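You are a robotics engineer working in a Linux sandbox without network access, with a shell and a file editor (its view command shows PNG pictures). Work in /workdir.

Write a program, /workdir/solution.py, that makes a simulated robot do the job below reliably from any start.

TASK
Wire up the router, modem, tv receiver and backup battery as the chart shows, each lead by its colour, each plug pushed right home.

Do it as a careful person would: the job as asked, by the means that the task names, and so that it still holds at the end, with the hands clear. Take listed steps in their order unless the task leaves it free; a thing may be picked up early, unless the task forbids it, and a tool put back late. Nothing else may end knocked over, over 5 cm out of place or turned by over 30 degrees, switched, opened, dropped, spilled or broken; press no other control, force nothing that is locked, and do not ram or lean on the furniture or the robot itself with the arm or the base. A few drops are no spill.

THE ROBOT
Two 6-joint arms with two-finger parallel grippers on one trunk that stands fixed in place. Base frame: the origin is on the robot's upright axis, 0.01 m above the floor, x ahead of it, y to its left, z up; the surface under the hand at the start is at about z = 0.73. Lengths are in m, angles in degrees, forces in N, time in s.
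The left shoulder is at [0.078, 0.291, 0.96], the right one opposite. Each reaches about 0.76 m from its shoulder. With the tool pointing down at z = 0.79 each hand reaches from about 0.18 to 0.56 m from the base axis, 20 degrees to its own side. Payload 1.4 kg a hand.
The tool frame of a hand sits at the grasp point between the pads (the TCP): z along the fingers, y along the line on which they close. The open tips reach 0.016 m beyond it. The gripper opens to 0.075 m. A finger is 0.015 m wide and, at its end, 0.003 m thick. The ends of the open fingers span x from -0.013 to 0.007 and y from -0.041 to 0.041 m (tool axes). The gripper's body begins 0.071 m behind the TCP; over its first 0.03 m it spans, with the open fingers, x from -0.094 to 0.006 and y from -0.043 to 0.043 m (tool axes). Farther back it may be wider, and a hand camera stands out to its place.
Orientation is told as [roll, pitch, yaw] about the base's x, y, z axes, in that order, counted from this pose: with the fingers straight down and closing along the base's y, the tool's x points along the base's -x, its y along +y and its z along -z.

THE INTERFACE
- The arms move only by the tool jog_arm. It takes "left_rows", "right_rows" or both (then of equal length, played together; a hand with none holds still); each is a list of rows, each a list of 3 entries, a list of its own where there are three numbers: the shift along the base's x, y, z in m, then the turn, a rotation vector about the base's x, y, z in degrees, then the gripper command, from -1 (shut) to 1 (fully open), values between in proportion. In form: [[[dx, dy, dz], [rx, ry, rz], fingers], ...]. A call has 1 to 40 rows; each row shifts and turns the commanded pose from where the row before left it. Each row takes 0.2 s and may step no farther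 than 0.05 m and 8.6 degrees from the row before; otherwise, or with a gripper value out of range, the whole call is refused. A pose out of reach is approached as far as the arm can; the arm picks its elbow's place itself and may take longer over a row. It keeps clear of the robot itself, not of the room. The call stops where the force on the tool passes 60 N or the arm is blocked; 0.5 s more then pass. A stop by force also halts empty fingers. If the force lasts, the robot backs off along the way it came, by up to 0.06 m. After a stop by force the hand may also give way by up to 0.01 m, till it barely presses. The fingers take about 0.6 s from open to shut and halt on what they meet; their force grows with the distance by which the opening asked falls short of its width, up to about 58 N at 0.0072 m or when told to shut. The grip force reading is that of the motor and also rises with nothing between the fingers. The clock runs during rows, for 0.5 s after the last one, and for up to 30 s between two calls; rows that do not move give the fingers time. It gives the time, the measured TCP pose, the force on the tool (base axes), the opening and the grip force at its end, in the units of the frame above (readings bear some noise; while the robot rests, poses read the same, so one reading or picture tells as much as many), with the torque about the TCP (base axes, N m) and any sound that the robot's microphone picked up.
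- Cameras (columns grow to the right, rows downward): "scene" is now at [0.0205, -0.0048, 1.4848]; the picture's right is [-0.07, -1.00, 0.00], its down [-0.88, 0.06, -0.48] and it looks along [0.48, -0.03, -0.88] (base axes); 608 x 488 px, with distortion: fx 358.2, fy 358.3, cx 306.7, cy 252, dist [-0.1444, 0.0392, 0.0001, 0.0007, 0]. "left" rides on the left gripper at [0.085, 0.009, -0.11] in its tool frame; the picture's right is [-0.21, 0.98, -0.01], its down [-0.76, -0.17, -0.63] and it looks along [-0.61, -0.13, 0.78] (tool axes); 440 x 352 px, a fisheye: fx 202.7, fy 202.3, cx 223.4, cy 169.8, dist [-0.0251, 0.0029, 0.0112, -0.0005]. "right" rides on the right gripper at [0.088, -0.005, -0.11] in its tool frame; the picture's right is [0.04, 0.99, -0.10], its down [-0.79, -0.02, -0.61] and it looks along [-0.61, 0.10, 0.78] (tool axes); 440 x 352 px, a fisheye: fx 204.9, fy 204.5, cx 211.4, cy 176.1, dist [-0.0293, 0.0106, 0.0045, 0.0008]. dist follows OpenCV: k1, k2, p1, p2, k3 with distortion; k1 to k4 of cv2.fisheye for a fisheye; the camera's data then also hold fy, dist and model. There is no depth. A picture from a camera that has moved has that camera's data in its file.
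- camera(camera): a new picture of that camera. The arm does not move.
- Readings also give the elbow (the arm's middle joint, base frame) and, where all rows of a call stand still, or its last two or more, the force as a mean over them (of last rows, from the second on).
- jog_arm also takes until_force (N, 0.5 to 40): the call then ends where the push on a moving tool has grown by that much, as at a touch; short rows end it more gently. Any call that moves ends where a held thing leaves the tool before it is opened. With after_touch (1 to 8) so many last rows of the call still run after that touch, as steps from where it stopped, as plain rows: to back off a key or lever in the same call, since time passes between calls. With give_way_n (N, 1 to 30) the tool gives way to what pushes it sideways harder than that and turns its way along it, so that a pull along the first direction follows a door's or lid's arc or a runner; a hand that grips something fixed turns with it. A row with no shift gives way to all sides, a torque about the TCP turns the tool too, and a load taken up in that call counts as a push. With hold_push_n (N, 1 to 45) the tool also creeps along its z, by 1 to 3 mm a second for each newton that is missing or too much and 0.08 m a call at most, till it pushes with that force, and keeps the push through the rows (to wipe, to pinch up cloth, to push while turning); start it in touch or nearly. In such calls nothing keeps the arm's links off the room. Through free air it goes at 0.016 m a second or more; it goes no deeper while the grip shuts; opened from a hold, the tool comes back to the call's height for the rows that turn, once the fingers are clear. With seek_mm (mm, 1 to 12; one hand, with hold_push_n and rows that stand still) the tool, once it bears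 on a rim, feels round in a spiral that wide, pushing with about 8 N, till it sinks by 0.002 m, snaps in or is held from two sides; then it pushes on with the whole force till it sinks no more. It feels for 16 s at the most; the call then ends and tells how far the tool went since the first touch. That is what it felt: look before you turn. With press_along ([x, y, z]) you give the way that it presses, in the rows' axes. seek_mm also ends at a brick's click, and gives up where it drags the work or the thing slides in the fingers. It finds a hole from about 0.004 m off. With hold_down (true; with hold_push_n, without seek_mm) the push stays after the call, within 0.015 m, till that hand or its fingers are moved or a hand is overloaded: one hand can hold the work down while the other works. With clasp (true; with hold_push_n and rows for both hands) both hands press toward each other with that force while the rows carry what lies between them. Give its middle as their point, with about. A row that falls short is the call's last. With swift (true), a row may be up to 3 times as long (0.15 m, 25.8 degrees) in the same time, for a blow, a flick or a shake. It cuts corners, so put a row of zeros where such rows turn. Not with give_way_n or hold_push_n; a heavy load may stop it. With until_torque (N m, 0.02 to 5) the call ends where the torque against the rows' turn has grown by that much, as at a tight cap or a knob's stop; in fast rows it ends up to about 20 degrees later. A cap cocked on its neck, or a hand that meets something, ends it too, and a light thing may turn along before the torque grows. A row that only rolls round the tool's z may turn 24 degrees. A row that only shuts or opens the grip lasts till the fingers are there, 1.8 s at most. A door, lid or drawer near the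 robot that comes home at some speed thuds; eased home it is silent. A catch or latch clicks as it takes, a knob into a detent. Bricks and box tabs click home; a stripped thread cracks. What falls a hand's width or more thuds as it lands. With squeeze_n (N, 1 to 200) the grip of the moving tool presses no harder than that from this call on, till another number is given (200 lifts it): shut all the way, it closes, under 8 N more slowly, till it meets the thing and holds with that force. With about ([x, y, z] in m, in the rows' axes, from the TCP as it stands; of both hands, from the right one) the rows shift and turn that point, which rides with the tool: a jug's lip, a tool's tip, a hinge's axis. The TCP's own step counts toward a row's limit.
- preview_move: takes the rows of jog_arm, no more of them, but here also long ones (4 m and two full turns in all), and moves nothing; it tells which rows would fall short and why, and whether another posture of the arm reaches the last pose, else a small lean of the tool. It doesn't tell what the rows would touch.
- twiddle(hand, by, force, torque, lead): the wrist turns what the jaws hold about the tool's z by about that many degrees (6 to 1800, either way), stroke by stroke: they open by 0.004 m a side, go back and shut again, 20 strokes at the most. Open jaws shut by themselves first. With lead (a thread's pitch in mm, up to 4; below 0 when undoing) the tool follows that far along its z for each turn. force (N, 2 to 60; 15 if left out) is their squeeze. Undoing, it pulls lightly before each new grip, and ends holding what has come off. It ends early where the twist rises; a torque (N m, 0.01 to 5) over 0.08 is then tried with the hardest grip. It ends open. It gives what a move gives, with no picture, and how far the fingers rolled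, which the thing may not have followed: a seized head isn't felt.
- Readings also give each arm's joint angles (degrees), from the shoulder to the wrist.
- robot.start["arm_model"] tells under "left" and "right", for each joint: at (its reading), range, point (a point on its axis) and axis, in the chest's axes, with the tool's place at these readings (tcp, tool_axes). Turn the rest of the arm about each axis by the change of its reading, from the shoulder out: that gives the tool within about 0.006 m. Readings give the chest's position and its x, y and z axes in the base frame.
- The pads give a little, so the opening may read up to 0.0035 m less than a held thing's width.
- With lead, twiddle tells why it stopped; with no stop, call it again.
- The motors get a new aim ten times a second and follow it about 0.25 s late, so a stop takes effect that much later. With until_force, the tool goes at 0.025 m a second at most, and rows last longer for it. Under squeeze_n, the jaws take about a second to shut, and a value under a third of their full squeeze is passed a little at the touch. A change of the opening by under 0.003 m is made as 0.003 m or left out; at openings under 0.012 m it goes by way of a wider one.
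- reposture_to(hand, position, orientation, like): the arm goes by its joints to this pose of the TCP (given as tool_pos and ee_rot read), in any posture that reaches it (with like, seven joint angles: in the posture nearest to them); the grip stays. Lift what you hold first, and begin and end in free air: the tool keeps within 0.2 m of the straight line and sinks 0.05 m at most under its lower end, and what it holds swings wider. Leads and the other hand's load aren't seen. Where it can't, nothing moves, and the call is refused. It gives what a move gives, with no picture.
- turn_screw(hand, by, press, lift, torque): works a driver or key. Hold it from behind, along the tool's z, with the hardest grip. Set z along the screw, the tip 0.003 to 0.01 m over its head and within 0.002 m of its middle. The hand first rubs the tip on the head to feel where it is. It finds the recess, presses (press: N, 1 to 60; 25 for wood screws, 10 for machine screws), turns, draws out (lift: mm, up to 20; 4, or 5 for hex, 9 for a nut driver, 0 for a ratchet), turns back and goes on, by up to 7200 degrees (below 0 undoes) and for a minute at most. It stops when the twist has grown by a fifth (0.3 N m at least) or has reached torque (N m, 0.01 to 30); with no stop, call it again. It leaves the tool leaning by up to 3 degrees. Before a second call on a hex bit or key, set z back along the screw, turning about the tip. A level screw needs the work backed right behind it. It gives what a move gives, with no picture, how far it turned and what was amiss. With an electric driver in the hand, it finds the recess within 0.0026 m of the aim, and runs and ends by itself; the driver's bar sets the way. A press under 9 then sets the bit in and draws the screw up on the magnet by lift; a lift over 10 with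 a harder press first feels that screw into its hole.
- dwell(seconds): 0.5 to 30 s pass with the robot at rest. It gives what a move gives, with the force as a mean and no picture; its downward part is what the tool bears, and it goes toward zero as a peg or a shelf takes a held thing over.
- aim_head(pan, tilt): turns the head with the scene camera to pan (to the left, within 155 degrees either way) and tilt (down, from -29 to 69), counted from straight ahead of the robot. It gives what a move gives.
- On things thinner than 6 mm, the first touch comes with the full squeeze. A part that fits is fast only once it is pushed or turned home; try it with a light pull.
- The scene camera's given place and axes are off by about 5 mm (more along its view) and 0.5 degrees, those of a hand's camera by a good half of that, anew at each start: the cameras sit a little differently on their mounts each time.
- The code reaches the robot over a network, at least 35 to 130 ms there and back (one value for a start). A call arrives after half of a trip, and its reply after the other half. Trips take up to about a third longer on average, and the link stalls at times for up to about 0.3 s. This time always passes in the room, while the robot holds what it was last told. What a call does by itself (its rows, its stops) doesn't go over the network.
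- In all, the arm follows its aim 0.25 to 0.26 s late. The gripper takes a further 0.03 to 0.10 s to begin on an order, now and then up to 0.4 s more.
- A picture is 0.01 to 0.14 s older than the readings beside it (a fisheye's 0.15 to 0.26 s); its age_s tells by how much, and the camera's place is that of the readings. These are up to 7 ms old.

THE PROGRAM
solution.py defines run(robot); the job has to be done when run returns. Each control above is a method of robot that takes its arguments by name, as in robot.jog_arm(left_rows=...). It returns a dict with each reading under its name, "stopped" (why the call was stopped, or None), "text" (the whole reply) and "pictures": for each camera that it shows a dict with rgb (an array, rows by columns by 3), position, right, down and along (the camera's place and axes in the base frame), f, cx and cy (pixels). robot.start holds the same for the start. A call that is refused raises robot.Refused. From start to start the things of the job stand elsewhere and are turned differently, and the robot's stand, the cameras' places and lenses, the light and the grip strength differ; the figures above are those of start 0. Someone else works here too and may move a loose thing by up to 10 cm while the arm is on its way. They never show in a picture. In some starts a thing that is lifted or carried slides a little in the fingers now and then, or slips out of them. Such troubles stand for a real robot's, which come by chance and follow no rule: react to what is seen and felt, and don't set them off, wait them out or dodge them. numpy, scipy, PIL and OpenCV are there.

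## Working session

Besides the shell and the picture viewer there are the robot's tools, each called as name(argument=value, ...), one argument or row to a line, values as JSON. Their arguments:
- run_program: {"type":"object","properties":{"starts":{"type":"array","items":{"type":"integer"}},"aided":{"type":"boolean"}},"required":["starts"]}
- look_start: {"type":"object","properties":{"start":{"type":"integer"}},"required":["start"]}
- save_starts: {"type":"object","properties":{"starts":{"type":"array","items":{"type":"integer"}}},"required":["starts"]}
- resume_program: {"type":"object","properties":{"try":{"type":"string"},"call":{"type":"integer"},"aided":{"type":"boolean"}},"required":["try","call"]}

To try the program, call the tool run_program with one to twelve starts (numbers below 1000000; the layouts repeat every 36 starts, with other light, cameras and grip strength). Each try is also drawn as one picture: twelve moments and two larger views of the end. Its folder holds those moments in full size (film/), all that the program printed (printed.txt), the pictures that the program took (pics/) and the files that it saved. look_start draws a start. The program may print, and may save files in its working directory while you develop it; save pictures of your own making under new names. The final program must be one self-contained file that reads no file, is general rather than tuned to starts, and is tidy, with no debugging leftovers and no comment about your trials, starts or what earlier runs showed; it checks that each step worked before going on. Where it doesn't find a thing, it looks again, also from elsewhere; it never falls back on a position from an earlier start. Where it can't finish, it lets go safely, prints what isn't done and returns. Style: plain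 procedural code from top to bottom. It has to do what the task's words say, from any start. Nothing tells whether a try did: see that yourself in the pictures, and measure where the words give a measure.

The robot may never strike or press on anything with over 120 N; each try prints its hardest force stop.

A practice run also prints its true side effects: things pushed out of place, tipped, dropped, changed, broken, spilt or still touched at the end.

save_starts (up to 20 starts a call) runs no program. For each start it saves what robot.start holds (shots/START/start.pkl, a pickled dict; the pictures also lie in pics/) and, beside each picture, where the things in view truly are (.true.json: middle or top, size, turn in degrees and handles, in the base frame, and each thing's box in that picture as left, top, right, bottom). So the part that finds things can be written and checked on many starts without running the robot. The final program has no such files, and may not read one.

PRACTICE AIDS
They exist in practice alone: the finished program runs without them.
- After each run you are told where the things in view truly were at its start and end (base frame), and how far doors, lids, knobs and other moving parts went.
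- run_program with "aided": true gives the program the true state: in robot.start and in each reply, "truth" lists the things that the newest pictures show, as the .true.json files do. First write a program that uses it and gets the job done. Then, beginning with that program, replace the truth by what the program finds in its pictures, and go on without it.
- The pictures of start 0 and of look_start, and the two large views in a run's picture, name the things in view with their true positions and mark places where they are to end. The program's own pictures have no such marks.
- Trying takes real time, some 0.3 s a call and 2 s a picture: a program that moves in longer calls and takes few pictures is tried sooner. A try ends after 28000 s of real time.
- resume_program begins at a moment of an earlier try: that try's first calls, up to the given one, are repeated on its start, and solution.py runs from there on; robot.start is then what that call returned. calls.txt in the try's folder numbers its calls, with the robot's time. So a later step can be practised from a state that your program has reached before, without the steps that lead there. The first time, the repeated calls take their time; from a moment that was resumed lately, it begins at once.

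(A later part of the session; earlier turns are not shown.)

View /tmp/m.png

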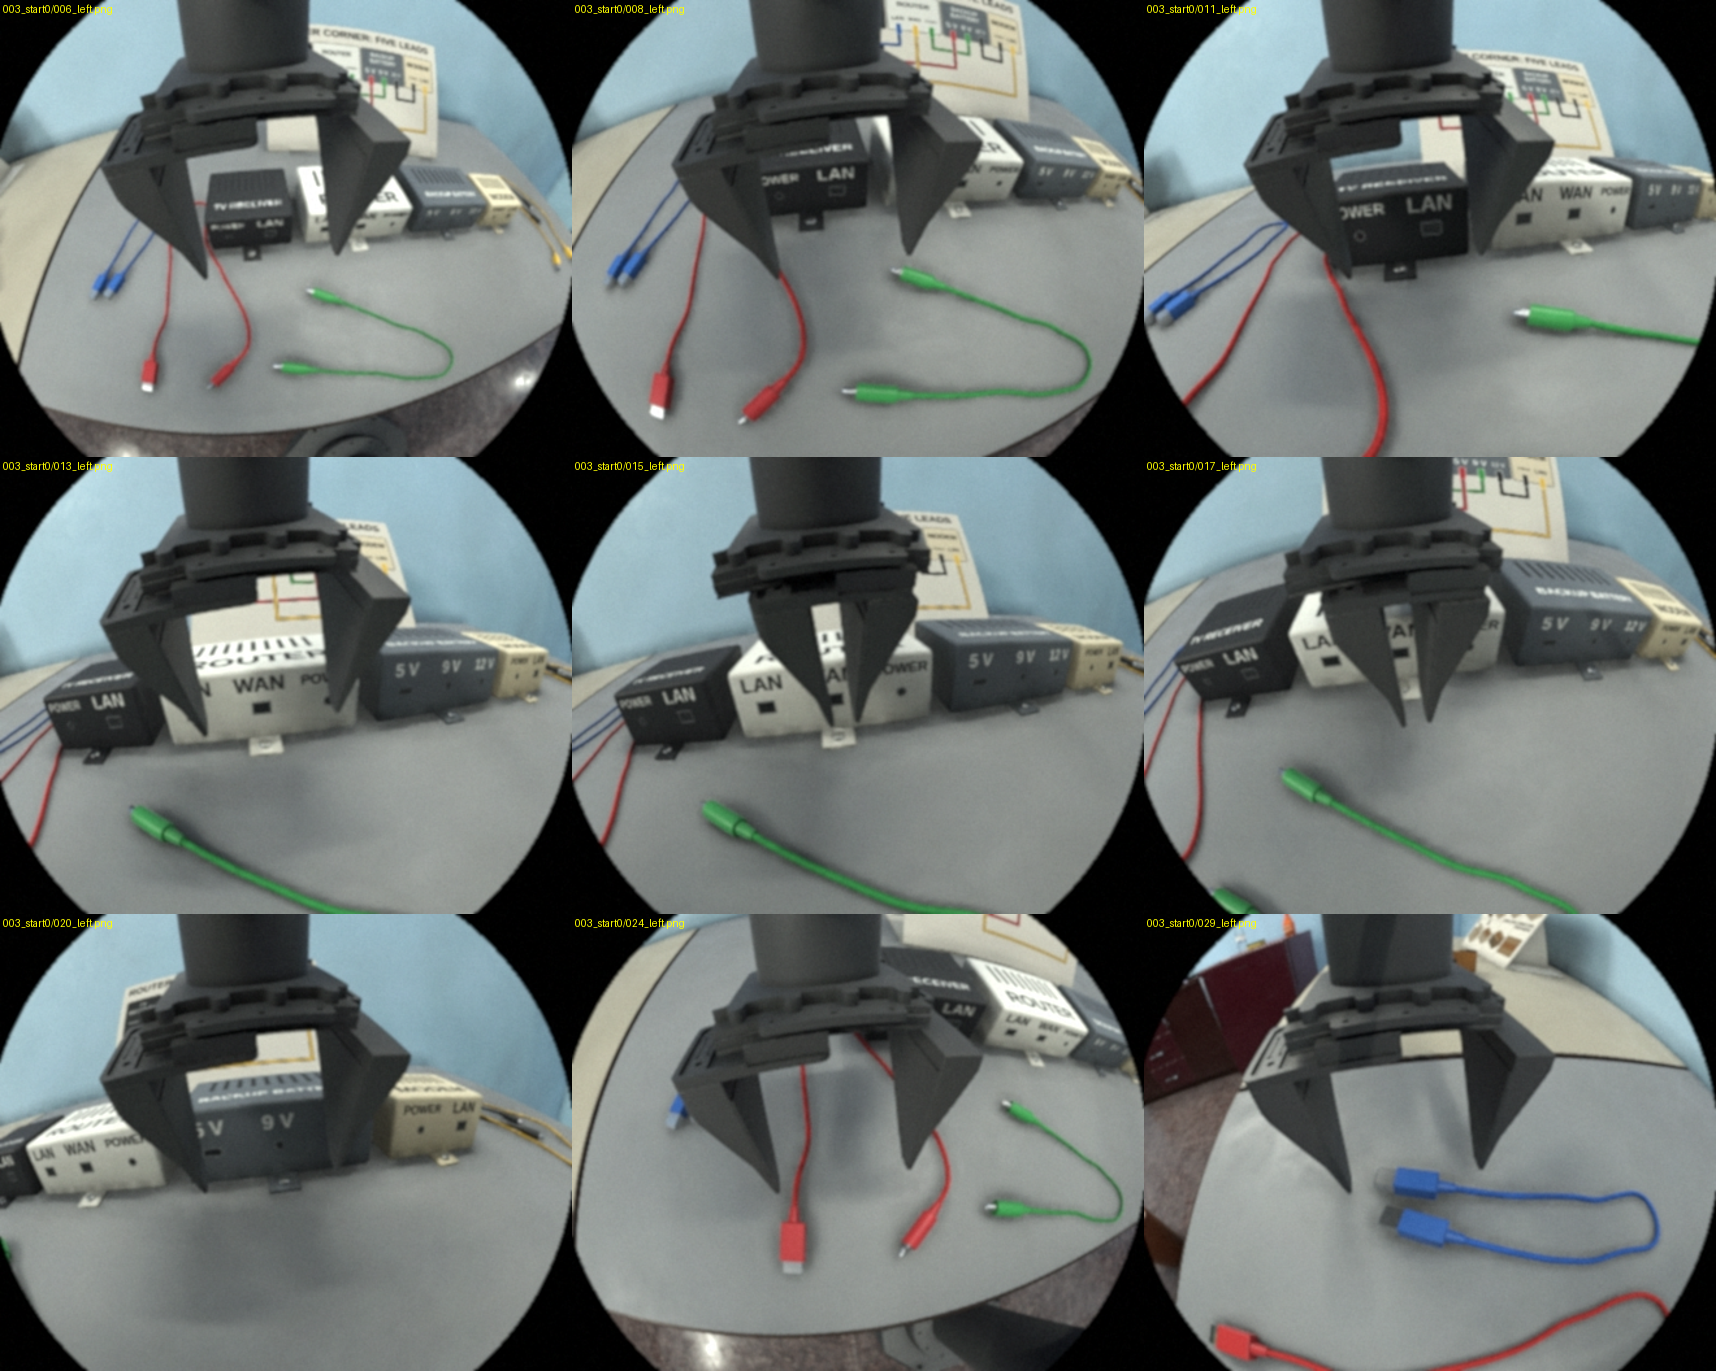

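```bash
cd /workdir/dev; cat > kin0.py <<'E'
import pickle,numpy as np
from scipy.spatial.transform import Rotation as Rot
np.set_printoptions(precision=4,suppress=True,linewidth=160)
def move(m,q):
    R=np.eye(3);t=np.zeros(3);P=[];A=[]
    for i in [0,1,3,4,5,6]:
        a=np.array(m['axis'][i]);a/=np.linalg.norm(a);p=np.array(m['point'][i])
        P.append(R@p+t);A.append(R@a)
        Ri=Rot.from_rotvec(a*np.radians(q[i]-m['at'][i])).as_matrix()
        t=t+R@(p-Ri@p);R=R@Ri
    return R@np.array(m['tcp'])+t,R@np.array(m['tool_axes']).T,np.array(P),np.array(A)
if __name__=='__main__':
  for s in [0,1,5]:
    d=pickle.load(open(f'../shots/{s}/start.pkl','rb'))
    print(d['chest position'],d['chest axes'])
    for h in ['left','right']:
        p,R,P,A=move(d['arm_model'][h],[0,0,0,90,90,90,0])
        print(h,p,R.T.ravel());print(np.hstack([P,A]))
  L=pickle.load(open('../runs/003_start0/log.pkl','rb'))
  m=L[0][2]['arm_model']['left']
  for n,k,r in L[:28]:
    if 'left_tool_pos' in r:
        p,R,_,_=move(m,r['left_joint angles'])
        print(n,(p+r['chest position']-r['left_tool_pos'])*1000, Rot.from_matrix(R@np.diag([-1,1,-1.])).as_euler('xyz',degrees=True)-r['left_ee_rot'])
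  print(L[3][2].keys())
E
python3 kin0.py
```

```text
[-0.0001, 0.0001, 0.9598] [[1.0, 0.0, 0.0], [0.0, 1.0, 0.0], [0.0, 0.0, 1.0]]
left [0.281  0.3001 0.0837] [-1.     -0.0001 -0.     -0.      1.      0.      0.0001  0.     -1.    ]
[[ 0.06    0.3    -0.0409  0.      0.     -1.    ]
 [ 0.08    0.3     0.     -0.0001  1.      0.    ]
 [ 0.08    0.3     0.264  -0.0001  1.     -0.    ]
 [ 0.325   0.2999  0.324  -0.0001  1.     -0.    ]
 [ 0.3645  0.3     0.25    1.      0.0001  0.0001]
 [ 0.325   0.3     0.2147 -0.0001 -0.      1.    ]]
right [ 0.281  -0.3001  0.0837] [-1.     -0.0001  0.0002 -0.0001  1.     -0.     -0.0001  0.     -1.    ]
[[ 0.06   -0.3    -0.0409  0.      0.      1.    ]
 [ 0.0799 -0.3     0.      0.0001  1.      0.    ]
 [ 0.08   -0.2999  0.264   0.0001  1.      0.    ]
 [ 0.325  -0.3     0.324   0.0001  1.     -0.    ]
 [ 0.3645 -0.3     0.2499 -1.      0.      0.0002]
 [ 0.325  -0.3     0.2147 -0.0001  0.     -1.    ]]
[-0.0, -0.0001, 0.9597] [[1.0, -0.0002, 0.0], [0.0002, 1.0, 0.0], [0.0, 0.0, 1.0]]
left [0.281  0.3    0.0837] [-1.      0.0001  0.      0.0001  1.     -0.      0.     -0.0001 -1.    ]
[[ 0.06    0.3    -0.0409  0.      0.     -1.    ]
 [ 0.08    0.3    -0.      0.      1.      0.    ]
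 [ 0.08    0.2999  0.264   0.      1.     -0.    ]
 [ 0.325   0.2999  0.324   0.      1.      0.    ]
 [ 0.3645  0.3     0.25    1.     -0.     -0.0001]
 [ 0.325   0.3     0.2147 -0.      0.0001  1.    ]]
right [ 0.281  -0.3     0.0837] [-1.  0. -0.  0.  1.  0. -0.  0. -1.]
[[ 0.06   -0.3    -0.0409  0.      0.      1.    ]
 [ 0.08   -0.2999  0.      0.0001  1.      0.    ]
 [ 0.08   -0.3     0.264   0.0001  1.     -0.    ]
 [ 0.325  -0.3     0.324   0.0001  1.      0.    ]
 [ 0.3645 -0.3     0.25   -1.      0.0001 -0.    ]
 [ 0.325  -0.3     0.2147 -0.      0.     -1.    ]]
[-0.0001, 0.0, 0.9601] [[1.0, 0.0, 0.0], [0.0, 1.0, 0.0], [0.0, 0.0, 1.0]]
left [0.281  0.3    0.0837] [-1.     -0.     -0.0001 -0.      1.      0.      0.0001  0.0001 -1.    ]
[[ 0.06    0.3    -0.0409  0.      0.     -1.    ]
 [ 0.08    0.3     0.     -0.      1.      0.    ]
 [ 0.08    0.3     0.264  -0.      1.     -0.    ]
 [ 0.325   0.2999  0.324  -0.      1.      0.    ]
 [ 0.3645  0.3     0.25    1.     -0.      0.0001]
 [ 0.325   0.3     0.2147 -0.0001 -0.0001  1.    ]]
right [ 0.281  -0.3     0.0837] [-1.      0.0001 -0.0002  0.0001  1.     -0.0001  0.0002 -0.0001 -1.    ]
[[ 0.06   -0.3    -0.0409  0.      0.      1.    ]
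 [ 0.08   -0.3     0.      0.0001  1.      0.    ]
 [ 0.08   -0.3     0.264   0.0001  1.      0.    ]
 [ 0.325  -0.3     0.324   0.0001  1.      0.    ]
 [ 0.3645 -0.3001  0.2501 -1.      0.0001 -0.0002]
 [ 0.325  -0.3     0.2147  0.0002 -0.0001 -1.    ]]
start [ 0.0083  0.2262 -0.3543] [-0.0475  0.0036  0.    ]
jog_arm [0.0634 0.2567 0.1137] [-0.0543 -0.0485 -0.0971]
jog_arm [-0.0334  0.3016  0.1606] [ 0.0666 -0.022   0.003 ]
jog_arm [-0.1972 -0.0478  0.0287] [ 0.0112  0.0001 -0.098 ]
jog_arm [-0.1231 -0.1001 -0.2023] [ 0.0407 -0.0434  0.0034]
jog_arm [-0.6962 -0.0596 -0.5281] [-0.0247  0.0955 -0.0281]
jog_arm [ 0.0304 -0.2615  0.1641] [-0.0477 -0.103   0.0532]
jog_arm [ 0.1973  0.2616 -0.1885] [ 0.0766 -0.0169 -0.0541]
jog_arm [-0.3011  0.0768 -0.3416] [ 0.0436  0.0625 -0.0006]
jog_arm [-0.0563 -0.1038  0.3437] [-0.0521 -0.0543 -0.0356]
jog_arm [-0.0104 -0.1323 -0.0042] [-0.0249 -0.0301  0.0029]
jog_arm [-0.3082  0.1683  0.0239] [-0.0031  0.1001  0.0147]
jog_arm [-0.0336 -0.073  -0.2413] [ 0.052  -0.0529 -0.0497]
jog_arm [-0.0749  0.3969 -0.2385] [-0.0082  0.0401  0.0258]
jog_arm [-0.1074  0.7849  0.1099] [-0.0886 -0.1224  0.0028]
dict_keys(['stopped', 'text', 'taken', 'truth', 'pictures'])
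```

```bash
cd /workdir/dev; cat > base1.py <<'E'
import numpy as np, cv2, pickle, time
from scipy.spatial.transform import Rotation as Rot
np.set_printoptions(precision=4,suppress=True,linewidth=200)
DOWN=np.diag([-1.,1,-1])
SIDE={'left':1,'right':-1}
class Log:
    def __init__(s,robot):
        s.r=robot; s.log=[('start',{},robot.start,None)]; s.start=robot.start; s.Refused=robot.Refused; s.last=robot.start
        s.cmd={h:list(pose(robot.start,h)) for h in SIDE}; s.g={h:1 for h in SIDE}
    def __getattr__(s,n):
        f=getattr(s.r,n)
        def g(**k):
            r=f(**k); s.log.append((n,k,r,{h:[x.copy() for x in s.cmd[h]] for h in SIDE}))
            if 'left_tool_pos' in r: s.last=r
            return r
        return g
    def save(s):
        pickle.dump([(n,k,dict(r),c) for n,k,r,c in s.log],open('log.pkl','wb'))
def rpy(r,p,y): return Rot.from_euler('xyz',[r,p,y],degrees=True).as_matrix()@DOWN
def pose(r,h): return np.array(r[h+'_tool_pos']),rpy(*r[h+'_ee_rot'])
def rows_to(p0,R0,p1,R1,g,step=0.04,ang=8):
    rv=np.degrees(Rot.from_matrix(R1@R0.T).as_rotvec()); d=np.array(p1)-p0
    n=int(max(1,np.ceil(np.linalg.norm(d)/step),np.ceil(np.linalg.norm(rv)/ang)))
    return [[(d/n).tolist(),(rv/n).tolist(),g]]*n
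def go(R,h,p,Rm,g=None,step=0.04,quiet=False,still=0,**k):
    p0,R0=R.cmd[h]
    if g is not None: R.g[h]=g
    R.cmd[h]=[np.array(p,float),Rm]
    r=R.jog_arm(**{h+'_rows':rows_to(p0,R0,p,Rm,R.g[h],step)+[[[0,0,0],[0,0,0],R.g[h]]]*still},**k)
    if not quiet: print(h,'to',np.round(p,4),'err',np.round((r[h+'_tool_pos']-np.array(p))*1000,1),r[h+'_ee_rot'],'F',r[h+'_ft_force'],'w',r[h+'_grip_width'],r[h+'_finger_force'],r['stopped'],r['clock'],{k:v for k,v in r.items() if k not in R.start and 'allow' not in k})
    return r
E
cat base1.py > ../solution.py; cat >> ../solution.py <<'E'
def run(robot):
    R=Log(robot)
    try:
        go(R,'left',[0.12,0.55,1.0],rpy(0,0,60))
        go(R,'right',[0.12,-0.55,1.0],rpy(0,0,-60))
        R.camera(camera='scene')
    finally: R.save()
E
```

```text
(no output)
```

run_program(
  starts=[0,1,2,3,4,5,6,7,8,9,10,11],
  aided=true,
)

```text
start 0: the program ran to its end; ended at 6 s after 3 calls; force stops 0; side effects: none; picture: runs/004_start0/film.png
truly, at the start (base frame, m): blue lead middle [0.55, 0.386, 0.733]; blue network plug middle [0.45, 0.409, 0.736], turned 61.0 degrees; blue network plug middle [0.451, 0.438, 0.736], turned 70.0 degrees; red lead middle [0.471, 0.291, 0.732]; red round plug middle [0.323, 0.261, 0.736], turned 41.0 degrees; red flat plug middle [0.329, 0.346, 0.735], turned 81.0 degrees; green lead middle [0.313, 0.064, 0.733]; green round plug middle [0.321, 0.185, 0.736], turned -17.0 degrees; green round plug middle [0.402, 0.135, 0.736], turned -33.0 degrees; black lead middle [0.572, -0.394, 0.733]; black round plug middle [0.515, -0.462, 0.736], turned 103.0 degrees; black round plug middle [0.465, -0.444, 0.736], turned 119.0 degrees; yellow lead middle [0.501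, -0.453, 0.735]; yellow network plug middle [0.349, -0.493, 0.736], turned 90.0 degrees; yellow network plug middle [0.345, -0.401, 0.736], turned 46.0 degrees
truly, at the end (base frame, m): blue lead middle [0.55, 0.386, 0.733]; blue network plug middle [0.45, 0.409, 0.736], turned 61.0 degrees; blue network plug middle [0.451, 0.438, 0.736], turned 70.0 degrees; red lead middle [0.471, 0.291, 0.732]; red round plug middle [0.323, 0.261, 0.736], turned 41.0 degrees; red flat plug middle [0.329, 0.346, 0.735], turned 81.0 degrees; green lead middle [0.313, 0.064, 0.733]; green round plug middle [0.321, 0.185, 0.736], turned -17.0 degrees; green round plug middle [0.402, 0.135, 0.736], turned -33.0 degrees; black lead middle [0.572, -0.394, 0.733]; black round plug middle [0.515, -0.462, 0.736], turned 103.0 degrees; black round plug middle [0.465, -0.444, 0.736], turned 119.0 degrees; yellow lead middle [0.501, -0.453, 0.735]; yellow network plug middle [0.349, -0.493, 0.736], turned 90.0 degrees; yellow network plug middle [0.345, -0.401, 0.736], turned 46.0 degrees
left to [0.12 0.55 1.  ] err [-0.8 -2.1 -2.7] [0.3, -0.1, 60.1] F [-1.2, -5.8, -4.1] w 0.075 0.0 None 3.0 {}
right to [ 0.12 -0.55  1.  ] err [-1.8  4.3  0.9] [-0.5, 0.7, -60.1] F [0.3, 3.6, -2.2] w 0.075 0.0 None 5.8 {}

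start 1: the program ran to its end; ended at 5 s after 3 calls; force stops 0; side effects: none; picture: runs/004_start1/film.png
truly, at the start (base frame, m): blue lead middle [0.331, 0.367, 0.733]; blue network plug middle [0.254, 0.39, 0.736], turned 38.0 degrees; blue network plug middle [0.228, 0.423, 0.736], turned 73.0 degrees; red lead middle [0.501, 0.377, 0.734]; red round plug middle [0.407, 0.293, 0.736], turned 154.0 degrees; red flat plug middle [0.37, 0.292, 0.735], turned 117.0 degrees; green lead middle [0.359, 0.042, 0.733]; green round plug middle [0.316, 0.134, 0.736], turned 0.0 degrees; green round plug middle [0.354, 0.159, 0.736], turned 10.0 degrees; black lead middle [0.653, -0.531, 0.731]; black round plug middle [0.541, -0.511, 0.736], turned 66.0 degrees; black round plug middle [0.586, -0.455, 0.736], turned 41.0 degrees; yellow lead middle [0.523, -0.257, 0.732]; yellow network plug middle [0.449, -0.21, 0.736], turned 46.0 degrees; yellow network plug middle [0.39, -0.115, 0.736], turned 94.0 degrees
truly, at the end (base frame, m): blue lead middle [0.331, 0.367, 0.733]; blue network plug middle [0.254, 0.39, 0.736], turned 38.0 degrees; blue network plug middle [0.228, 0.423, 0.736], turned 73.0 degrees; red lead middle [0.501, 0.377, 0.734]; red round plug middle [0.407, 0.293, 0.736], turned 154.0 degrees; red flat plug middle [0.37, 0.292, 0.735], turned 117.0 degrees; green lead middle [0.359, 0.042, 0.733]; green round plug middle [0.316, 0.134, 0.736], turned 0.0 degrees; green round plug middle [0.354, 0.159, 0.736], turned 10.0 degrees; black lead middle [0.653, -0.531, 0.731]; black round plug middle [0.541, -0.511, 0.736], turned 66.0 degrees; black round plug middle [0.586, -0.455, 0.736], turned 41.0 degrees; yellow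 lead middle [0.523, -0.257, 0.732]; yellow network plug middle [0.449, -0.21, 0.736], turned 46.0 degrees; yellow network plug middle [0.39, -0.115, 0.736], turned 94.0 degrees; red tape gun middle [0.309, 0.834, 0.759], turned 78.0 degrees
left to [0.12 0.55 1.  ] err [-1.4 -1.2  0.3] [0.7, -0.7, 60.3] F [-0.9, -6.2, -3.8] w 0.0749 0.0 None 2.8 {}
right to [ 0.12 -0.55  1.  ] err [-1.  -0.9  0.1] [-0.5, -0.2, -59.3] F [0.9, -1.0, -0.1] w 0.0749 0.1 None 5.0 {}

start 2: the program ran to its end; ended at 6 s after 3 calls; force stops 0; side effects: none; picture: runs/004_start2/film.png
truly, at the start (base frame, m): blue lead middle [0.559, 0.327, 0.747]; blue network plug middle [0.464, 0.296, 0.751], turned 89.0 degrees; blue network plug middle [0.443, 0.324, 0.751], turned 95.0 degrees; red lead middle [0.496, 0.198, 0.747]; red round plug middle [0.328, 0.219, 0.751], turned 65.0 degrees; red flat plug middle [0.365, 0.231, 0.75], turned 96.0 degrees; green lead middle [0.323, -0.118, 0.747]; green round plug middle [0.314, -0.003, 0.751], turned -9.0 degrees; green round plug middle [0.371, -0.015, 0.751], turned -11.0 degrees; black lead middle [0.48, -0.646, 0.747]; black round plug middle [0.367, -0.669, 0.751], turned 85.0 degrees; black round plug middle [0.401, -0.552, 0.751], turned 53.0 degrees; yellow lead middle [0.369, -0.451, 0.747]; yellow network plug middle [0.216, -0.388, 0.751], turned 65.0 degrees; yellow network plug middle [0.259, -0.326, 0.751], turned 62.0 degrees; wiring chart middle [0.707, -0.154, 0.875], turned -97.0 degrees
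truly, at the end (base frame, m): blue lead middle [0.559, 0.327, 0.747]; blue network plug middle [0.464, 0.296, 0.751], turned 89.0 degrees; blue network plug middle [0.443, 0.324, 0.751], turned 95.0 degrees; red lead middle [0.496, 0.198, 0.747]; red round plug middle [0.328, 0.219, 0.751], turned 65.0 degrees; red flat plug middle [0.365, 0.231, 0.75], turned 96.0 degrees; green lead middle [0.323, -0.118, 0.747]; green round plug middle [0.314, -0.003, 0.751], turned -9.0 degrees; green round plug middle [0.371, -0.015, 0.751], turned -11.0 degrees; black lead middle [0.48, -0.646, 0.747]; black round plug middle [0.367, -0.669, 0.751], turned 85.0 degrees; black round plug middle [0.401, -0.552, 0.751], turned 53.0 degrees; yellow lead middle [0.369, -0.451, 0.747]; yellow network plug middle [0.216, -0.388, 0.751], turned 65.0 degrees; yellow network plug middle [0.259, -0.326, 0.751], turned 62.0 degrees
left to [0.12 0.55 1.  ] err [-1.5 -3.4 -0.6] [0.4, 0.3, 60.0] F [-0.4, -6.3, -4.8] w 0.0749 0.1 None 3.6 {}
right to [ 0.12 -0.55  1.  ] err [ 0.3  1.9 -0.7] [-0.1, -0.5, -60.1] F [-0.4, 7.0, -3.3] w 0.0749 0.1 None 6.2 {}

start 3: the program ran to its end; ended at 6 s after 3 calls; force stops 0; side effects: none; picture: runs/004_start3/film.png
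truly, at the start (base frame, m): blue lead middle [0.579, 0.436, 0.735]; blue network plug middle [0.514, 0.384, 0.738], turned 80.0 degrees; blue network plug middle [0.449, 0.499, 0.738], turned 68.0 degrees; red lead middle [0.518, 0.323, 0.734]; red round plug middle [0.368, 0.281, 0.738], turned 64.0 degrees; red flat plug middle [0.386, 0.317, 0.737], turned 64.0 degrees; green lead middle [0.394, -0.046, 0.734]; green round plug middle [0.337, 0.038, 0.738], turned 9.0 degrees; green round plug middle [0.366, 0.069, 0.738], turned 39.0 degrees; black lead middle [0.596, -0.409, 0.734]; black round plug middle [0.524, -0.456, 0.738], turned 96.0 degrees; black round plug middle [0.489, -0.455, 0.738], turned 119.0 degrees; yellow lead middle [0.536, -0.207, 0.758]; yellow network plug middle [0.427, -0.247, 0.738], turned 119.0 degrees; yellow network plug middle [0.378, -0.22, 0.738], turned 112.0 degrees
truly, at the end (base frame, m): blue lead middle [0.579, 0.436, 0.735]; blue network plug middle [0.514, 0.384, 0.738], turned 80.0 degrees; blue network plug middle [0.449, 0.499, 0.738], turned 68.0 degrees; red lead middle [0.518, 0.323, 0.734]; red round plug middle [0.368, 0.281, 0.738], turned 64.0 degrees; red flat plug middle [0.386, 0.317, 0.737], turned 64.0 degrees; green lead middle [0.394, -0.046, 0.734]; green round plug middle [0.337, 0.038, 0.738], turned 9.0 degrees; green round plug middle [0.366, 0.069, 0.738], turned 39.0 degrees; black lead middle [0.596, -0.409, 0.734]; black round plug middle [0.524, -0.456, 0.738], turned 96.0 degrees; black round plug middle [0.489, -0.455, 0.738], turned 119.0 degrees; yellow lead middle [0.536, -0.207, 0.758]; yellow network plug middle [0.427, -0.247, 0.738], turned 119.0 degrees; yellow network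 plug middle [0.378, -0.22, 0.738], turned 112.0 degrees
left to [0.12 0.55 1.  ] err [-5.3 -4.7  0.9] [0.2, 0.5, 60.2] F [-1.6, -6.8, -4.0] w 0.0749 0.0 None 3.0 {}
right to [ 0.12 -0.55  1.  ] err [-2.3  6.6  2.7] [-0.5, 0.5, -59.9] F [-0.4, 6.2, -4.4] w 0.0749 0.1 None 6.1 {}

start 4: the program ran to its end; ended at 5 s after 3 calls; force stops 0; side effects: none; picture: runs/004_start4/film.png
truly, at the start (base frame, m): blue lead middle [0.586, 0.358, 0.749]; blue network plug middle [0.494, 0.29, 0.752], turned 121.0 degrees; blue network plug middle [0.494, 0.333, 0.752], turned 136.0 degrees; red lead middle [0.536, 0.191, 0.75]; red round plug middle [0.441, 0.074, 0.752], turned 112.0 degrees; red flat plug middle [0.412, 0.153, 0.751], turned 65.0 degrees; green lead middle [0.371, -0.032, 0.749]; green round plug middle [0.441, 0.055, 0.752], turned -45.0 degrees; green round plug middle [0.458, 0.03, 0.752], turned -43.0 degrees; black lead middle [0.416, -0.627, 0.749]; black round plug middle [0.303, -0.609, 0.752], turned 60.0 degrees; black round plug middle [0.36, -0.532, 0.752], turned 49.0 degrees; yellow lead middle [0.495, -0.406, 0.749]; yellow network plug middle [0.373, -0.38, 0.752], turned 121.0 degrees; yellow network plug middle [0.352, -0.346, 0.752], turned 121.0 degrees
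truly, at the end (base frame, m): blue lead middle [0.586, 0.358, 0.749]; blue network plug middle [0.494, 0.29, 0.752], turned 121.0 degrees; blue network plug middle [0.494, 0.333, 0.752], turned 136.0 degrees; red lead middle [0.536, 0.191, 0.75]; red round plug middle [0.441, 0.074, 0.752], turned 112.0 degrees; red flat plug middle [0.412, 0.153, 0.751], turned 65.0 degrees; green lead middle [0.371, -0.032, 0.749]; green round plug middle [0.441, 0.055, 0.752], turned -45.0 degrees; green round plug middle [0.458, 0.03, 0.752], turned -43.0 degrees; black lead middle [0.416, -0.627, 0.749]; black round plug middle [0.303, -0.609, 0.752], turned 60.0 degrees; black round plug middle [0.36, -0.532, 0.752], turned 49.0 degrees; yellow lead middle [0.495, -0.406, 0.749]; yellow network plug middle [0.373, -0.38, 0.752], turned 121.0 degrees; yellow network plug middle [0.352, -0.346, 0.752], turned 121.0 degrees
left to [0.12 0.55 1.  ] err [-0.6  1.1 -1.5] [0.4, -0.3, 59.3] F [-0.4, -4.5, -3.2] w 0.075 0.1 None 2.2 {}
right to [ 0.12 -0.55  1.  ] err [-1.2  1.4 -0.5] [-0.6, -0.5, -60.0] F [-1.7, 6.1, -4.5] w 0.075 0.0 None 4.7 {}

start 5: the program ran to its end; ended at 5 s after 3 calls; force stops 0; side effects: none; picture: runs/004_start5/film.png
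truly, at the start (base frame, m): blue lead middle [0.439, 0.468, 0.743]; blue network plug middle [0.339, 0.397, 0.747], turned 118.0 degrees; blue network plug middle [0.335, 0.477, 0.747], turned 109.0 degrees; red lead middle [0.365, 0.285, 0.743]; red round plug middle [0.251, 0.206, 0.747], turned 77.0 degrees; red flat plug middle [0.214, 0.308, 0.746], turned 49.0 degrees; green lead middle [0.355, -0.026, 0.743]; green round plug middle [0.328, 0.089, 0.747], turned 7.0 degrees; green round plug middle [0.42, 0.072, 0.747], turned -29.0 degrees; black lead middle [0.534, -0.502, 0.743]; black round plug middle [0.436, -0.542, 0.747], turned 100.0 degrees; black round plug middle [0.425, -0.498, 0.747], turned 89.0 degrees; yellow lead middle [0.654, -0.341, 0.743]; yellow network plug middle [0.516, -0.384, 0.747], turned 133.0 degrees; yellow network plug middle [0.489, -0.355, 0.747], turned 126.0 degrees
truly, at the end (base frame, m): blue lead middle [0.439, 0.468, 0.743]; blue network plug middle [0.339, 0.397, 0.747], turned 118.0 degrees; blue network plug middle [0.335, 0.477, 0.747], turned 109.0 degrees; red lead middle [0.365, 0.285, 0.743]; red round plug middle [0.251, 0.206, 0.747], turned 77.0 degrees; red flat plug middle [0.214, 0.308, 0.746], turned 49.0 degrees; green lead middle [0.355, -0.026, 0.743]; green round plug middle [0.328, 0.089, 0.747], turned 7.0 degrees; green round plug middle [0.42, 0.072, 0.747], turned -29.0 degrees; black lead middle [0.534, -0.502, 0.743]; black round plug middle [0.436, -0.542, 0.747], turned 100.0 degrees; black round plug middle [0.425, -0.498, 0.747], turned 89.0 degrees; yellow lead middle [0.654, -0.341, 0.743]; yellow network plug middle [0.516, -0.384, 0.747], turned 133.0 degrees; yellow network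 plug middle [0.489, -0.355, 0.747], turned 126.0 degrees
left to [0.12 0.55 1.  ] err [-0.7 -2.  -0.1] [0.4, -0.6, 60.0] F [-1.1, -6.4, -3.7] w 0.0752 0.0 None 2.8 {}
right to [ 0.12 -0.55  1.  ] err [-1.   5.5  2.5] [-0.3, 0.7, -59.5] F [-1.5, 3.5, -1.2] w 0.0752 0.1 None 5.0 {}

start 6: the program ran to its end; ended at 5 s after 3 calls; force stops 0; side effects: none; picture: runs/004_start6/film.png
truly, at the start (base frame, m): blue lead middle [0.453, 0.481, 0.734]; blue network plug middle [0.348, 0.512, 0.737], turned 60.0 degrees; blue network plug middle [0.374, 0.553, 0.737], turned 62.0 degrees; red lead middle [0.566, 0.387, 0.757]; red round plug middle [0.423, 0.345, 0.737], turned 116.0 degrees; red flat plug middle [0.436, 0.42, 0.736], turned 73.0 degrees; green lead middle [0.439, 0.108, 0.734]; green round plug middle [0.35, 0.173, 0.737], turned 45.0 degrees; green round plug middle [0.383, 0.205, 0.737], turned 40.0 degrees; black lead middle [0.708, -0.309, 0.734]; black round plug middle [0.605, -0.323, 0.737], turned 84.0 degrees; black round plug middle [0.605, -0.28, 0.737], turned 83.0 degrees; yellow lead middle [0.648, -0.184, 0.734]; yellow network plug middle [0.507, -0.234, 0.737], turned 123.0 degrees; yellow network plug middle [0.485, -0.2, 0.737], turned 122.0 degrees
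truly, at the end (base frame, m): blue lead middle [0.453, 0.481, 0.734]; blue network plug middle [0.348, 0.512, 0.737], turned 60.0 degrees; blue network plug middle [0.374, 0.553, 0.737], turned 62.0 degrees; red lead middle [0.566, 0.387, 0.757]; red round plug middle [0.423, 0.345, 0.737], turned 116.0 degrees; red flat plug middle [0.436, 0.42, 0.736], turned 73.0 degrees; green lead middle [0.439, 0.108, 0.734]; green round plug middle [0.35, 0.173, 0.737], turned 45.0 degrees; green round plug middle [0.383, 0.205, 0.737], turned 40.0 degrees; black lead middle [0.708, -0.309, 0.734]; black round plug middle [0.605, -0.323, 0.737], turned 84.0 degrees; black round plug middle [0.605, -0.28, 0.737], turned 83.0 degrees; yellow lead middle [0.648, -0.184, 0.734]; yellow network plug middle [0.507, -0.234, 0.737], turned 123.0 degrees; yellow network plug middle [0.485, -0.2, 0.737], turned 122.0 degrees
left to [0.12 0.55 1.  ] err [-2.6 -6.2 -1. ] [0.3, 0.1, 60.0] F [-0.8, -7.1, -4.1] w 0.075 0.1 None 2.6 {}
right to [ 0.12 -0.55  1.  ] err [-0.5 -0.3 -1.1] [-0.9, -0.4, -59.2] F [-0.9, 6.4, -3.8] w 0.075 0.0 None 4.8 {}

start 7: the program ran to its end; ended at 6 s after 3 calls; force stops 0; side effects: none; picture: runs/004_start7/film.png
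truly, at the start (base frame, m): blue lead middle [0.502, 0.304, 0.741]; blue network plug middle [0.411, 0.365, 0.742], turned 47.0 degrees; blue network plug middle [0.439, 0.392, 0.742], turned 48.0 degrees; red lead middle [0.538, 0.272, 0.739]; red round plug middle [0.394, 0.209, 0.742], turned 104.0 degrees; red flat plug middle [0.384, 0.247, 0.741], turned 105.0 degrees; green lead middle [0.432, -0.049, 0.739]; green round plug middle [0.378, 0.058, 0.742], turned 10.0 degrees; green round plug middle [0.495, 0.06, 0.742], turned -3.0 degrees; black lead middle [0.338, -0.523, 0.738]; black round plug middle [0.223, -0.51, 0.742], turned 64.0 degrees; black round plug middle [0.288, -0.415, 0.742], turned 42.0 degrees; yellow lead middle [0.418, -0.36, 0.738]; yellow network plug middle [0.296, -0.3, 0.742], turned 82.0 degrees; yellow network plug middle [0.274, -0.269, 0.742], turned 92.0 degrees
truly, at the end (base frame, m): blue lead middle [0.502, 0.304, 0.741]; blue network plug middle [0.411, 0.365, 0.742], turned 47.0 degrees; blue network plug middle [0.439, 0.392, 0.742], turned 48.0 degrees; red lead middle [0.538, 0.272, 0.739]; red round plug middle [0.394, 0.209, 0.742], turned 104.0 degrees; red flat plug middle [0.384, 0.247, 0.741], turned 105.0 degrees; green lead middle [0.432, -0.049, 0.739]; green round plug middle [0.378, 0.058, 0.742], turned 10.0 degrees; green round plug middle [0.495, 0.06, 0.742], turned -3.0 degrees; black lead middle [0.338, -0.523, 0.738]; black round plug middle [0.223, -0.51, 0.742], turned 64.0 degrees; black round plug middle [0.288, -0.415, 0.742], turned 42.0 degrees; yellow lead middle [0.418, -0.36, 0.738]; yellow network plug middle [0.296, -0.3, 0.742], turned 82.0 degrees; yellow network plug middle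 [0.274, -0.269, 0.742], turned 92.0 degrees
left to [0.12 0.55 1.  ] err [-3.1 -1.2 -2.5] [0.4, -0.4, 60.2] F [-0.9, -4.8, -4.9] w 0.0751 0.1 None 3.0 {}
right to [ 0.12 -0.55  1.  ] err [ 0.3  3.  -1.8] [-0.2, -0.1, -59.9] F [-0.5, 6.9, -4.1] w 0.0751 0.0 None 6.0 {}

start 8: the program ran to its end; ended at 6 s after 3 calls; force stops 0; side effects: none; picture: runs/004_start8/film.png
truly, at the start (base frame, m): blue lead middle [0.402, 0.367, 0.752]; blue network plug middle [0.317, 0.3, 0.756], turned 117.0 degrees; blue network plug middle [0.299, 0.336, 0.756], turned 117.0 degrees; red lead middle [0.484, 0.228, 0.752]; red round plug middle [0.343, 0.142, 0.756], turned 101.0 degrees; red flat plug middle [0.364, 0.164, 0.755], turned 117.0 degrees; green lead middle [0.414, -0.071, 0.752]; green round plug middle [0.393, 0.045, 0.756], turned -5.0 degrees; green round plug middle [0.442, 0.024, 0.756], turned 33.0 degrees; black lead middle [0.489, -0.499, 0.752]; black round plug middle [0.407, -0.553, 0.756], turned 93.0 degrees; black round plug middle [0.37, -0.46, 0.756], turned 75.0 degrees; yellow lead middle [0.515, -0.408, 0.752]; yellow network plug middle [0.352, -0.387, 0.756], turned 74.0 degrees; yellow network plug middle [0.38, -0.312, 0.756], turned 78.0 degrees
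truly, at the end (base frame, m): blue lead middle [0.402, 0.367, 0.752]; blue network plug middle [0.317, 0.3, 0.756], turned 117.0 degrees; blue network plug middle [0.299, 0.336, 0.756], turned 117.0 degrees; red lead middle [0.484, 0.228, 0.752]; red round plug middle [0.343, 0.142, 0.756], turned 101.0 degrees; red flat plug middle [0.364, 0.164, 0.755], turned 117.0 degrees; green lead middle [0.414, -0.071, 0.752]; green round plug middle [0.393, 0.045, 0.756], turned -5.0 degrees; green round plug middle [0.442, 0.024, 0.756], turned 33.0 degrees; black lead middle [0.489, -0.499, 0.752]; black round plug middle [0.407, -0.553, 0.756], turned 93.0 degrees; black round plug middle [0.37, -0.46, 0.756], turned 75.0 degrees; yellow lead middle [0.515, -0.408, 0.752]; yellow network plug middle [0.352, -0.387, 0.756], turned 74.0 degrees; yellow network plug middle [0.38, -0.312, 0.756], turned 78.0 degrees
left to [0.12 0.55 1.  ] err [-2.1 -2.3  0.3] [0.2, 0.4, 59.8] F [-0.8, -7.0, -4.1] w 0.075 0.1 None 3.0 {}
right to [ 0.12 -0.55  1.  ] err [-0.1 -0.2 -0.4] [-0.6, -0.3, -60.3] F [-0.6, 7.1, -4.0] w 0.075 0.0 None 5.8 {}

start 9: the program ran to its end; ended at 6 s after 3 calls; force stops 0; side effects: none; picture: runs/004_start9/film.png
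truly, at the start (base frame, m): blue lead middle [0.394, 0.407, 0.745]; blue network plug middle [0.287, 0.46, 0.748], turned 42.0 degrees; blue network plug middle [0.377, 0.52, 0.748], turned 28.0 degrees; red lead middle [0.39, 0.363, 0.747]; red round plug middle [0.3, 0.242, 0.748], turned 82.0 degrees; red flat plug middle [0.376, 0.321, 0.747], turned 92.0 degrees; green lead middle [0.387, 0.104, 0.745]; green round plug middle [0.388, 0.217, 0.748], turned -11.0 degrees; green round plug middle [0.453, 0.198, 0.748], turned -29.0 degrees; black lead middle [0.54, -0.45, 0.745]; black round plug middle [0.419, -0.468, 0.748], turned 85.0 degrees; black round plug middle [0.476, -0.357, 0.748], turned 68.0 degrees; yellow lead middle [0.459, -0.269, 0.745]; yellow network plug middle [0.299, -0.27, 0.748], turned 111.0 degrees; yellow network plug middle [0.31, -0.211, 0.748], turned 81.0 degrees
truly, at the end (base frame, m): blue lead middle [0.394, 0.407, 0.745]; blue network plug middle [0.287, 0.46, 0.748], turned 42.0 degrees; blue network plug middle [0.377, 0.52, 0.748], turned 28.0 degrees; red lead middle [0.39, 0.363, 0.747]; red round plug middle [0.3, 0.242, 0.748], turned 82.0 degrees; red flat plug middle [0.376, 0.321, 0.747], turned 92.0 degrees; green lead middle [0.387, 0.104, 0.745]; green round plug middle [0.388, 0.217, 0.748], turned -11.0 degrees; green round plug middle [0.453, 0.198, 0.748], turned -29.0 degrees; black lead middle [0.54, -0.45, 0.745]; black round plug middle [0.419, -0.468, 0.748], turned 85.0 degrees; black round plug middle [0.476, -0.357, 0.748], turned 68.0 degrees; yellow lead middle [0.459, -0.269, 0.745]; yellow network plug middle [0.299, -0.27, 0.748], turned 111.0 degrees; yellow network plug middle [0.31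, -0.211, 0.748], turned 81.0 degrees
left to [0.12 0.55 1.  ] err [-0.8  0.1  0.2] [0.5, -0.6, 60.1] F [-1.8, -7.0, -2.9] w 0.0751 0.1 None 2.8 {}
right to [ 0.12 -0.55  1.  ] err [-0.6  2.5 -0.5] [-0.3, 0.0, -60.0] F [-1.0, 5.9, -4.2] w 0.0751 0.2 None 5.9 {}

start 10: the program ran to its end; ended at 5 s after 3 calls; force stops 0; side effects: none; picture: runs/004_start10/film.png
truly, at the start (base frame, m): blue lead middle [0.564, 0.615, 0.752]; blue network plug middle [0.46, 0.644, 0.756], turned 63.0 degrees; blue network plug middle [0.478, 0.68, 0.756], turned 63.0 degrees; red lead middle [0.426, 0.458, 0.752]; red round plug middle [0.317, 0.297, 0.756], turned 117.0 degrees; red flat plug middle [0.352, 0.403, 0.755], turned 169.0 degrees; green lead middle [0.474, 0.033, 0.752]; green round plug middle [0.422, 0.129, 0.756], turned 36.0 degrees; green round plug middle [0.459, 0.135, 0.756], turned 50.0 degrees; black lead middle [0.499, -0.19, 0.752]; black round plug middle [0.467, -0.298, 0.756], turned 153.0 degrees; black round plug middle [0.4, -0.242, 0.756], turned 126.0 degrees; yellow lead middle [0.607, -0.115, 0.752]; yellow network plug middle [0.45, -0.102, 0.756], turned 78.0 degrees; yellow network plug middle [0.46, -0.064, 0.756], turned 73.0 degrees
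truly, at the end (base frame, m): blue lead middle [0.564, 0.615, 0.752]; blue network plug middle [0.46, 0.644, 0.756], turned 63.0 degrees; blue network plug middle [0.478, 0.68, 0.756], turned 63.0 degrees; red lead middle [0.426, 0.458, 0.752]; red round plug middle [0.317, 0.297, 0.756], turned 117.0 degrees; red flat plug middle [0.352, 0.403, 0.755], turned 169.0 degrees; green lead middle [0.474, 0.033, 0.752]; green round plug middle [0.422, 0.129, 0.756], turned 36.0 degrees; green round plug middle [0.459, 0.135, 0.756], turned 50.0 degrees; black lead middle [0.499, -0.19, 0.752]; black round plug middle [0.467, -0.298, 0.756], turned 153.0 degrees; black round plug middle [0.4, -0.242, 0.756], turned 126.0 degrees; yellow lead middle [0.607, -0.115, 0.752]; yellow network plug middle [0.45, -0.102, 0.756], turned 78.0 degrees; yellow network plug middle [0.46, -0.064, 0.756], turned 73.0 degrees
left to [0.12 0.55 1.  ] err [-0.1 -0.7 -0.4] [0.4, -0.6, 60.0] F [-0.4, -6.3, -4.3] w 0.075 0.1 None 2.4 {}
right to [ 0.12 -0.55  1.  ] err [-1.3  0.9 -1.6] [-0.7, -0.5, -59.6] F [0.5, 0.1, -0.4] w 0.075 0.1 None 4.5 {}

start 11: the program ran to its end; ended at 6 s after 3 calls; force stops 0; side effects: none; picture: runs/004_start11/film.png
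truly, at the start (base frame, m): blue lead middle [0.54, 0.496, 0.741]; blue network plug middle [0.458, 0.427, 0.744], turned 119.0 degrees; blue network plug middle [0.438, 0.462, 0.744], turned 119.0 degrees; red lead middle [0.591, 0.343, 0.741]; red round plug middle [0.473, 0.219, 0.744], turned 140.0 degrees; red flat plug middle [0.437, 0.369, 0.743], turned 77.0 degrees; green lead middle [0.49, 0.042, 0.741]; green round plug middle [0.439, 0.137, 0.744], turned 9.0 degrees; green round plug middle [0.515, 0.16, 0.744], turned -5.0 degrees; black lead middle [0.468, -0.417, 0.741]; black round plug middle [0.385, -0.497, 0.744], turned 108.0 degrees; black round plug middle [0.355, -0.374, 0.744], turned 79.0 degrees; yellow lead middle [0.483, -0.284, 0.741]; yellow network plug middle [0.339, -0.266, 0.744], turned 53.0 degrees; yellow network plug middle [0.327, -0.214, 0.744], turned 102.0 degrees
truly, at the end (base frame, m): blue lead middle [0.54, 0.496, 0.741]; blue network plug middle [0.458, 0.427, 0.744], turned 119.0 degrees; blue network plug middle [0.438, 0.462, 0.744], turned 119.0 degrees; red lead middle [0.591, 0.343, 0.741]; red round plug middle [0.473, 0.219, 0.744], turned 140.0 degrees; red flat plug middle [0.437, 0.369, 0.743], turned 77.0 degrees; green lead middle [0.49, 0.042, 0.741]; green round plug middle [0.439, 0.137, 0.744], turned 9.0 degrees; green round plug middle [0.515, 0.16, 0.744], turned -5.0 degrees; black lead middle [0.468, -0.417, 0.741]; black round plug middle [0.385, -0.497, 0.744], turned 108.0 degrees; black round plug middle [0.355, -0.374, 0.744], turned 79.0 degrees; yellow lead middle [0.483, -0.284, 0.741]; yellow network plug middle [0.339, -0.266, 0.744], turned 53.0 degrees; yellow network plug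 middle [0.327, -0.214, 0.744], turned 102.0 degrees
left to [0.12 0.55 1.  ] err [-0.2  1.6 -1. ] [0.5, -0.6, 60.4] F [-0.8, -6.2, -4.4] w 0.075 0.1 None 2.8 {}
right to [ 0.12 -0.55  1.  ] err [ 1.1  5.8 -1.3] [0.0, 0.5, -59.8] F [-1.2, 6.2, -3.9] w 0.075 0.1 None 6.0 {}
```

```bash
ls /workdir/runs
```

```text
003_start0
004_start0
004_start1
004_start10
004_start11
004_start2
004_start3
004_start4
004_start5
004_start6
004_start7
004_start8
004_start9
```

```bash
cd /workdir/dev; cat base1.py > ../solution.py; cat >> ../solution.py <<'E'
def tr(R,name):
    r=R.camera(camera='scene')
    t=[x for x in r['truth'] if x['name']==name]; print([(x['centre'],x['yaw'],x['tilt'],x['foot_top_z']) for x in t]); return t
def run(robot):
    import sys; sys.stdout=open('out.txt','w')
    R=Log(robot)
    try:
        go(R,'right',[0.12,-0.55,1.0],rpy(0,0,-60))
        go(R,'left',[0.35,0.05,0.85],rpy(0,0,0),-0.7)
        go(R,'right',[0.33,-0.12,0.93],rpy(0,-50,90))
        R.camera(camera='right')
        go(R,'right',[0.33,-0.03,0.90],rpy(0,-50,90))
        R.camera(camera='right')
        go(R,'left',[0.33,0.0,0.84],rpy(0,-30,0),-1)
        R.camera(camera='right');R.camera(camera='left')
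        go(R,'right',[0.33,-0.2,0.93],rpy(0,-30,60))
        go(R,'left',[0.2,0.3,0.95],rpy(0,-30,0),-1)
        # right picks the yellow plug
        go(R,'right',[0.345,-0.401,0.80],rpy(0,-25,-44),-0.1)
        R.camera(camera='right')
        go(R,'right',[0.345,-0.401,0.765],rpy(0,-25,-44))
        R.camera(camera='right')
        for z in np.arange(0.760,0.722,-0.003):
            r=go(R,'right',[0.345,-0.401,z],rpy(0,-25,-44))
            if r['right_ft_force'][2]>8: break
        R.camera(camera='right')
        go(R,'right',[0.345,-0.401,z+0.004],rpy(0,-25,-44))
        go(R,'right',[0.345,-0.401,z+0.004],rpy(0,-25,-44),-1)
        R.camera(camera='right')
        go(R,'right',[0.345,-0.401,0.85],rpy(0,-25,-44))
        R.camera(camera='right')
        go(R,'right',[0.35,-0.1,0.82],rpy(0,-25,0))
        R.camera(camera='right'); tr(R,'yellow network plug')
        go(R,'left',[0.33,0.05,0.88],rpy(0,-50,-90),1)
        R.camera(camera='left')
        go(R,'left',[0.33,-0.04,0.86],rpy(0,-50,-90),1)
        R.camera(camera='left')
        go(R,'left',[0.33,-0.05,0.83],rpy(0,-70,-90),1)
        R.camera(camera='left')
        print(R.last['truth'])
    finally: R.save(); sys.stdout.flush()
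E
```

```text
(no output)
```

run_program(
  starts=[0],
  aided=true,
)

```text
start 0: the program ran to its end; ended at 39 s after 37 calls; force stops 0; side effects: net yellow lead b is still touched; picture: runs/005_start0/film.png
truly, at the start (base frame, m): blue lead middle [0.55, 0.386, 0.733]; blue network plug middle [0.45, 0.409, 0.736], turned 61.0 degrees; blue network plug middle [0.451, 0.438, 0.736], turned 70.0 degrees; red lead middle [0.471, 0.291, 0.732]; red round plug middle [0.323, 0.261, 0.736], turned 41.0 degrees; red flat plug middle [0.329, 0.346, 0.735], turned 81.0 degrees; green lead middle [0.313, 0.064, 0.733]; green round plug middle [0.321, 0.185, 0.736], turned -17.0 degrees; green round plug middle [0.402, 0.135, 0.736], turned -33.0 degrees; black lead middle [0.572, -0.394, 0.733]; black round plug middle [0.515, -0.462, 0.736], turned 103.0 degrees; black round plug middle [0.465, -0.444, 0.736], turned 119.0 degrees; yellow lead middle [0.501, -0.453, 0.735]; yellow network plug middle [0.349, -0.493, 0.736], turned 90.0 degrees; yellow network plug middle [0.345, -0.401, 0.736], turned 46.0 degrees
truly, at the end (base frame, m): blue lead middle [0.55, 0.386, 0.733]; blue network plug middle [0.45, 0.409, 0.736], turned 61.0 degrees; blue network plug middle [0.451, 0.438, 0.736], turned 70.0 degrees; red lead middle [0.471, 0.291, 0.732]; red round plug middle [0.323, 0.261, 0.736], turned 41.0 degrees; red flat plug middle [0.329, 0.346, 0.735], turned 81.0 degrees; green lead middle [0.313, 0.064, 0.733]; green round plug middle [0.321, 0.185, 0.736], turned -17.0 degrees; green round plug middle [0.402, 0.135, 0.736], turned -33.0 degrees; black lead middle [0.567, -0.391, 0.733]; black round plug middle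 [0.505, -0.467, 0.736], turned 113.0 degrees; black round plug middle [0.467, -0.443, 0.736], turned 124.0 degrees; yellow lead middle [0.437, -0.334, 0.752]; yellow network plug middle [0.347, -0.111, 0.803], turned 92.0 degrees; wiring chart middle [0.799, -0.046, 0.856], turned -95.0 degrees
```

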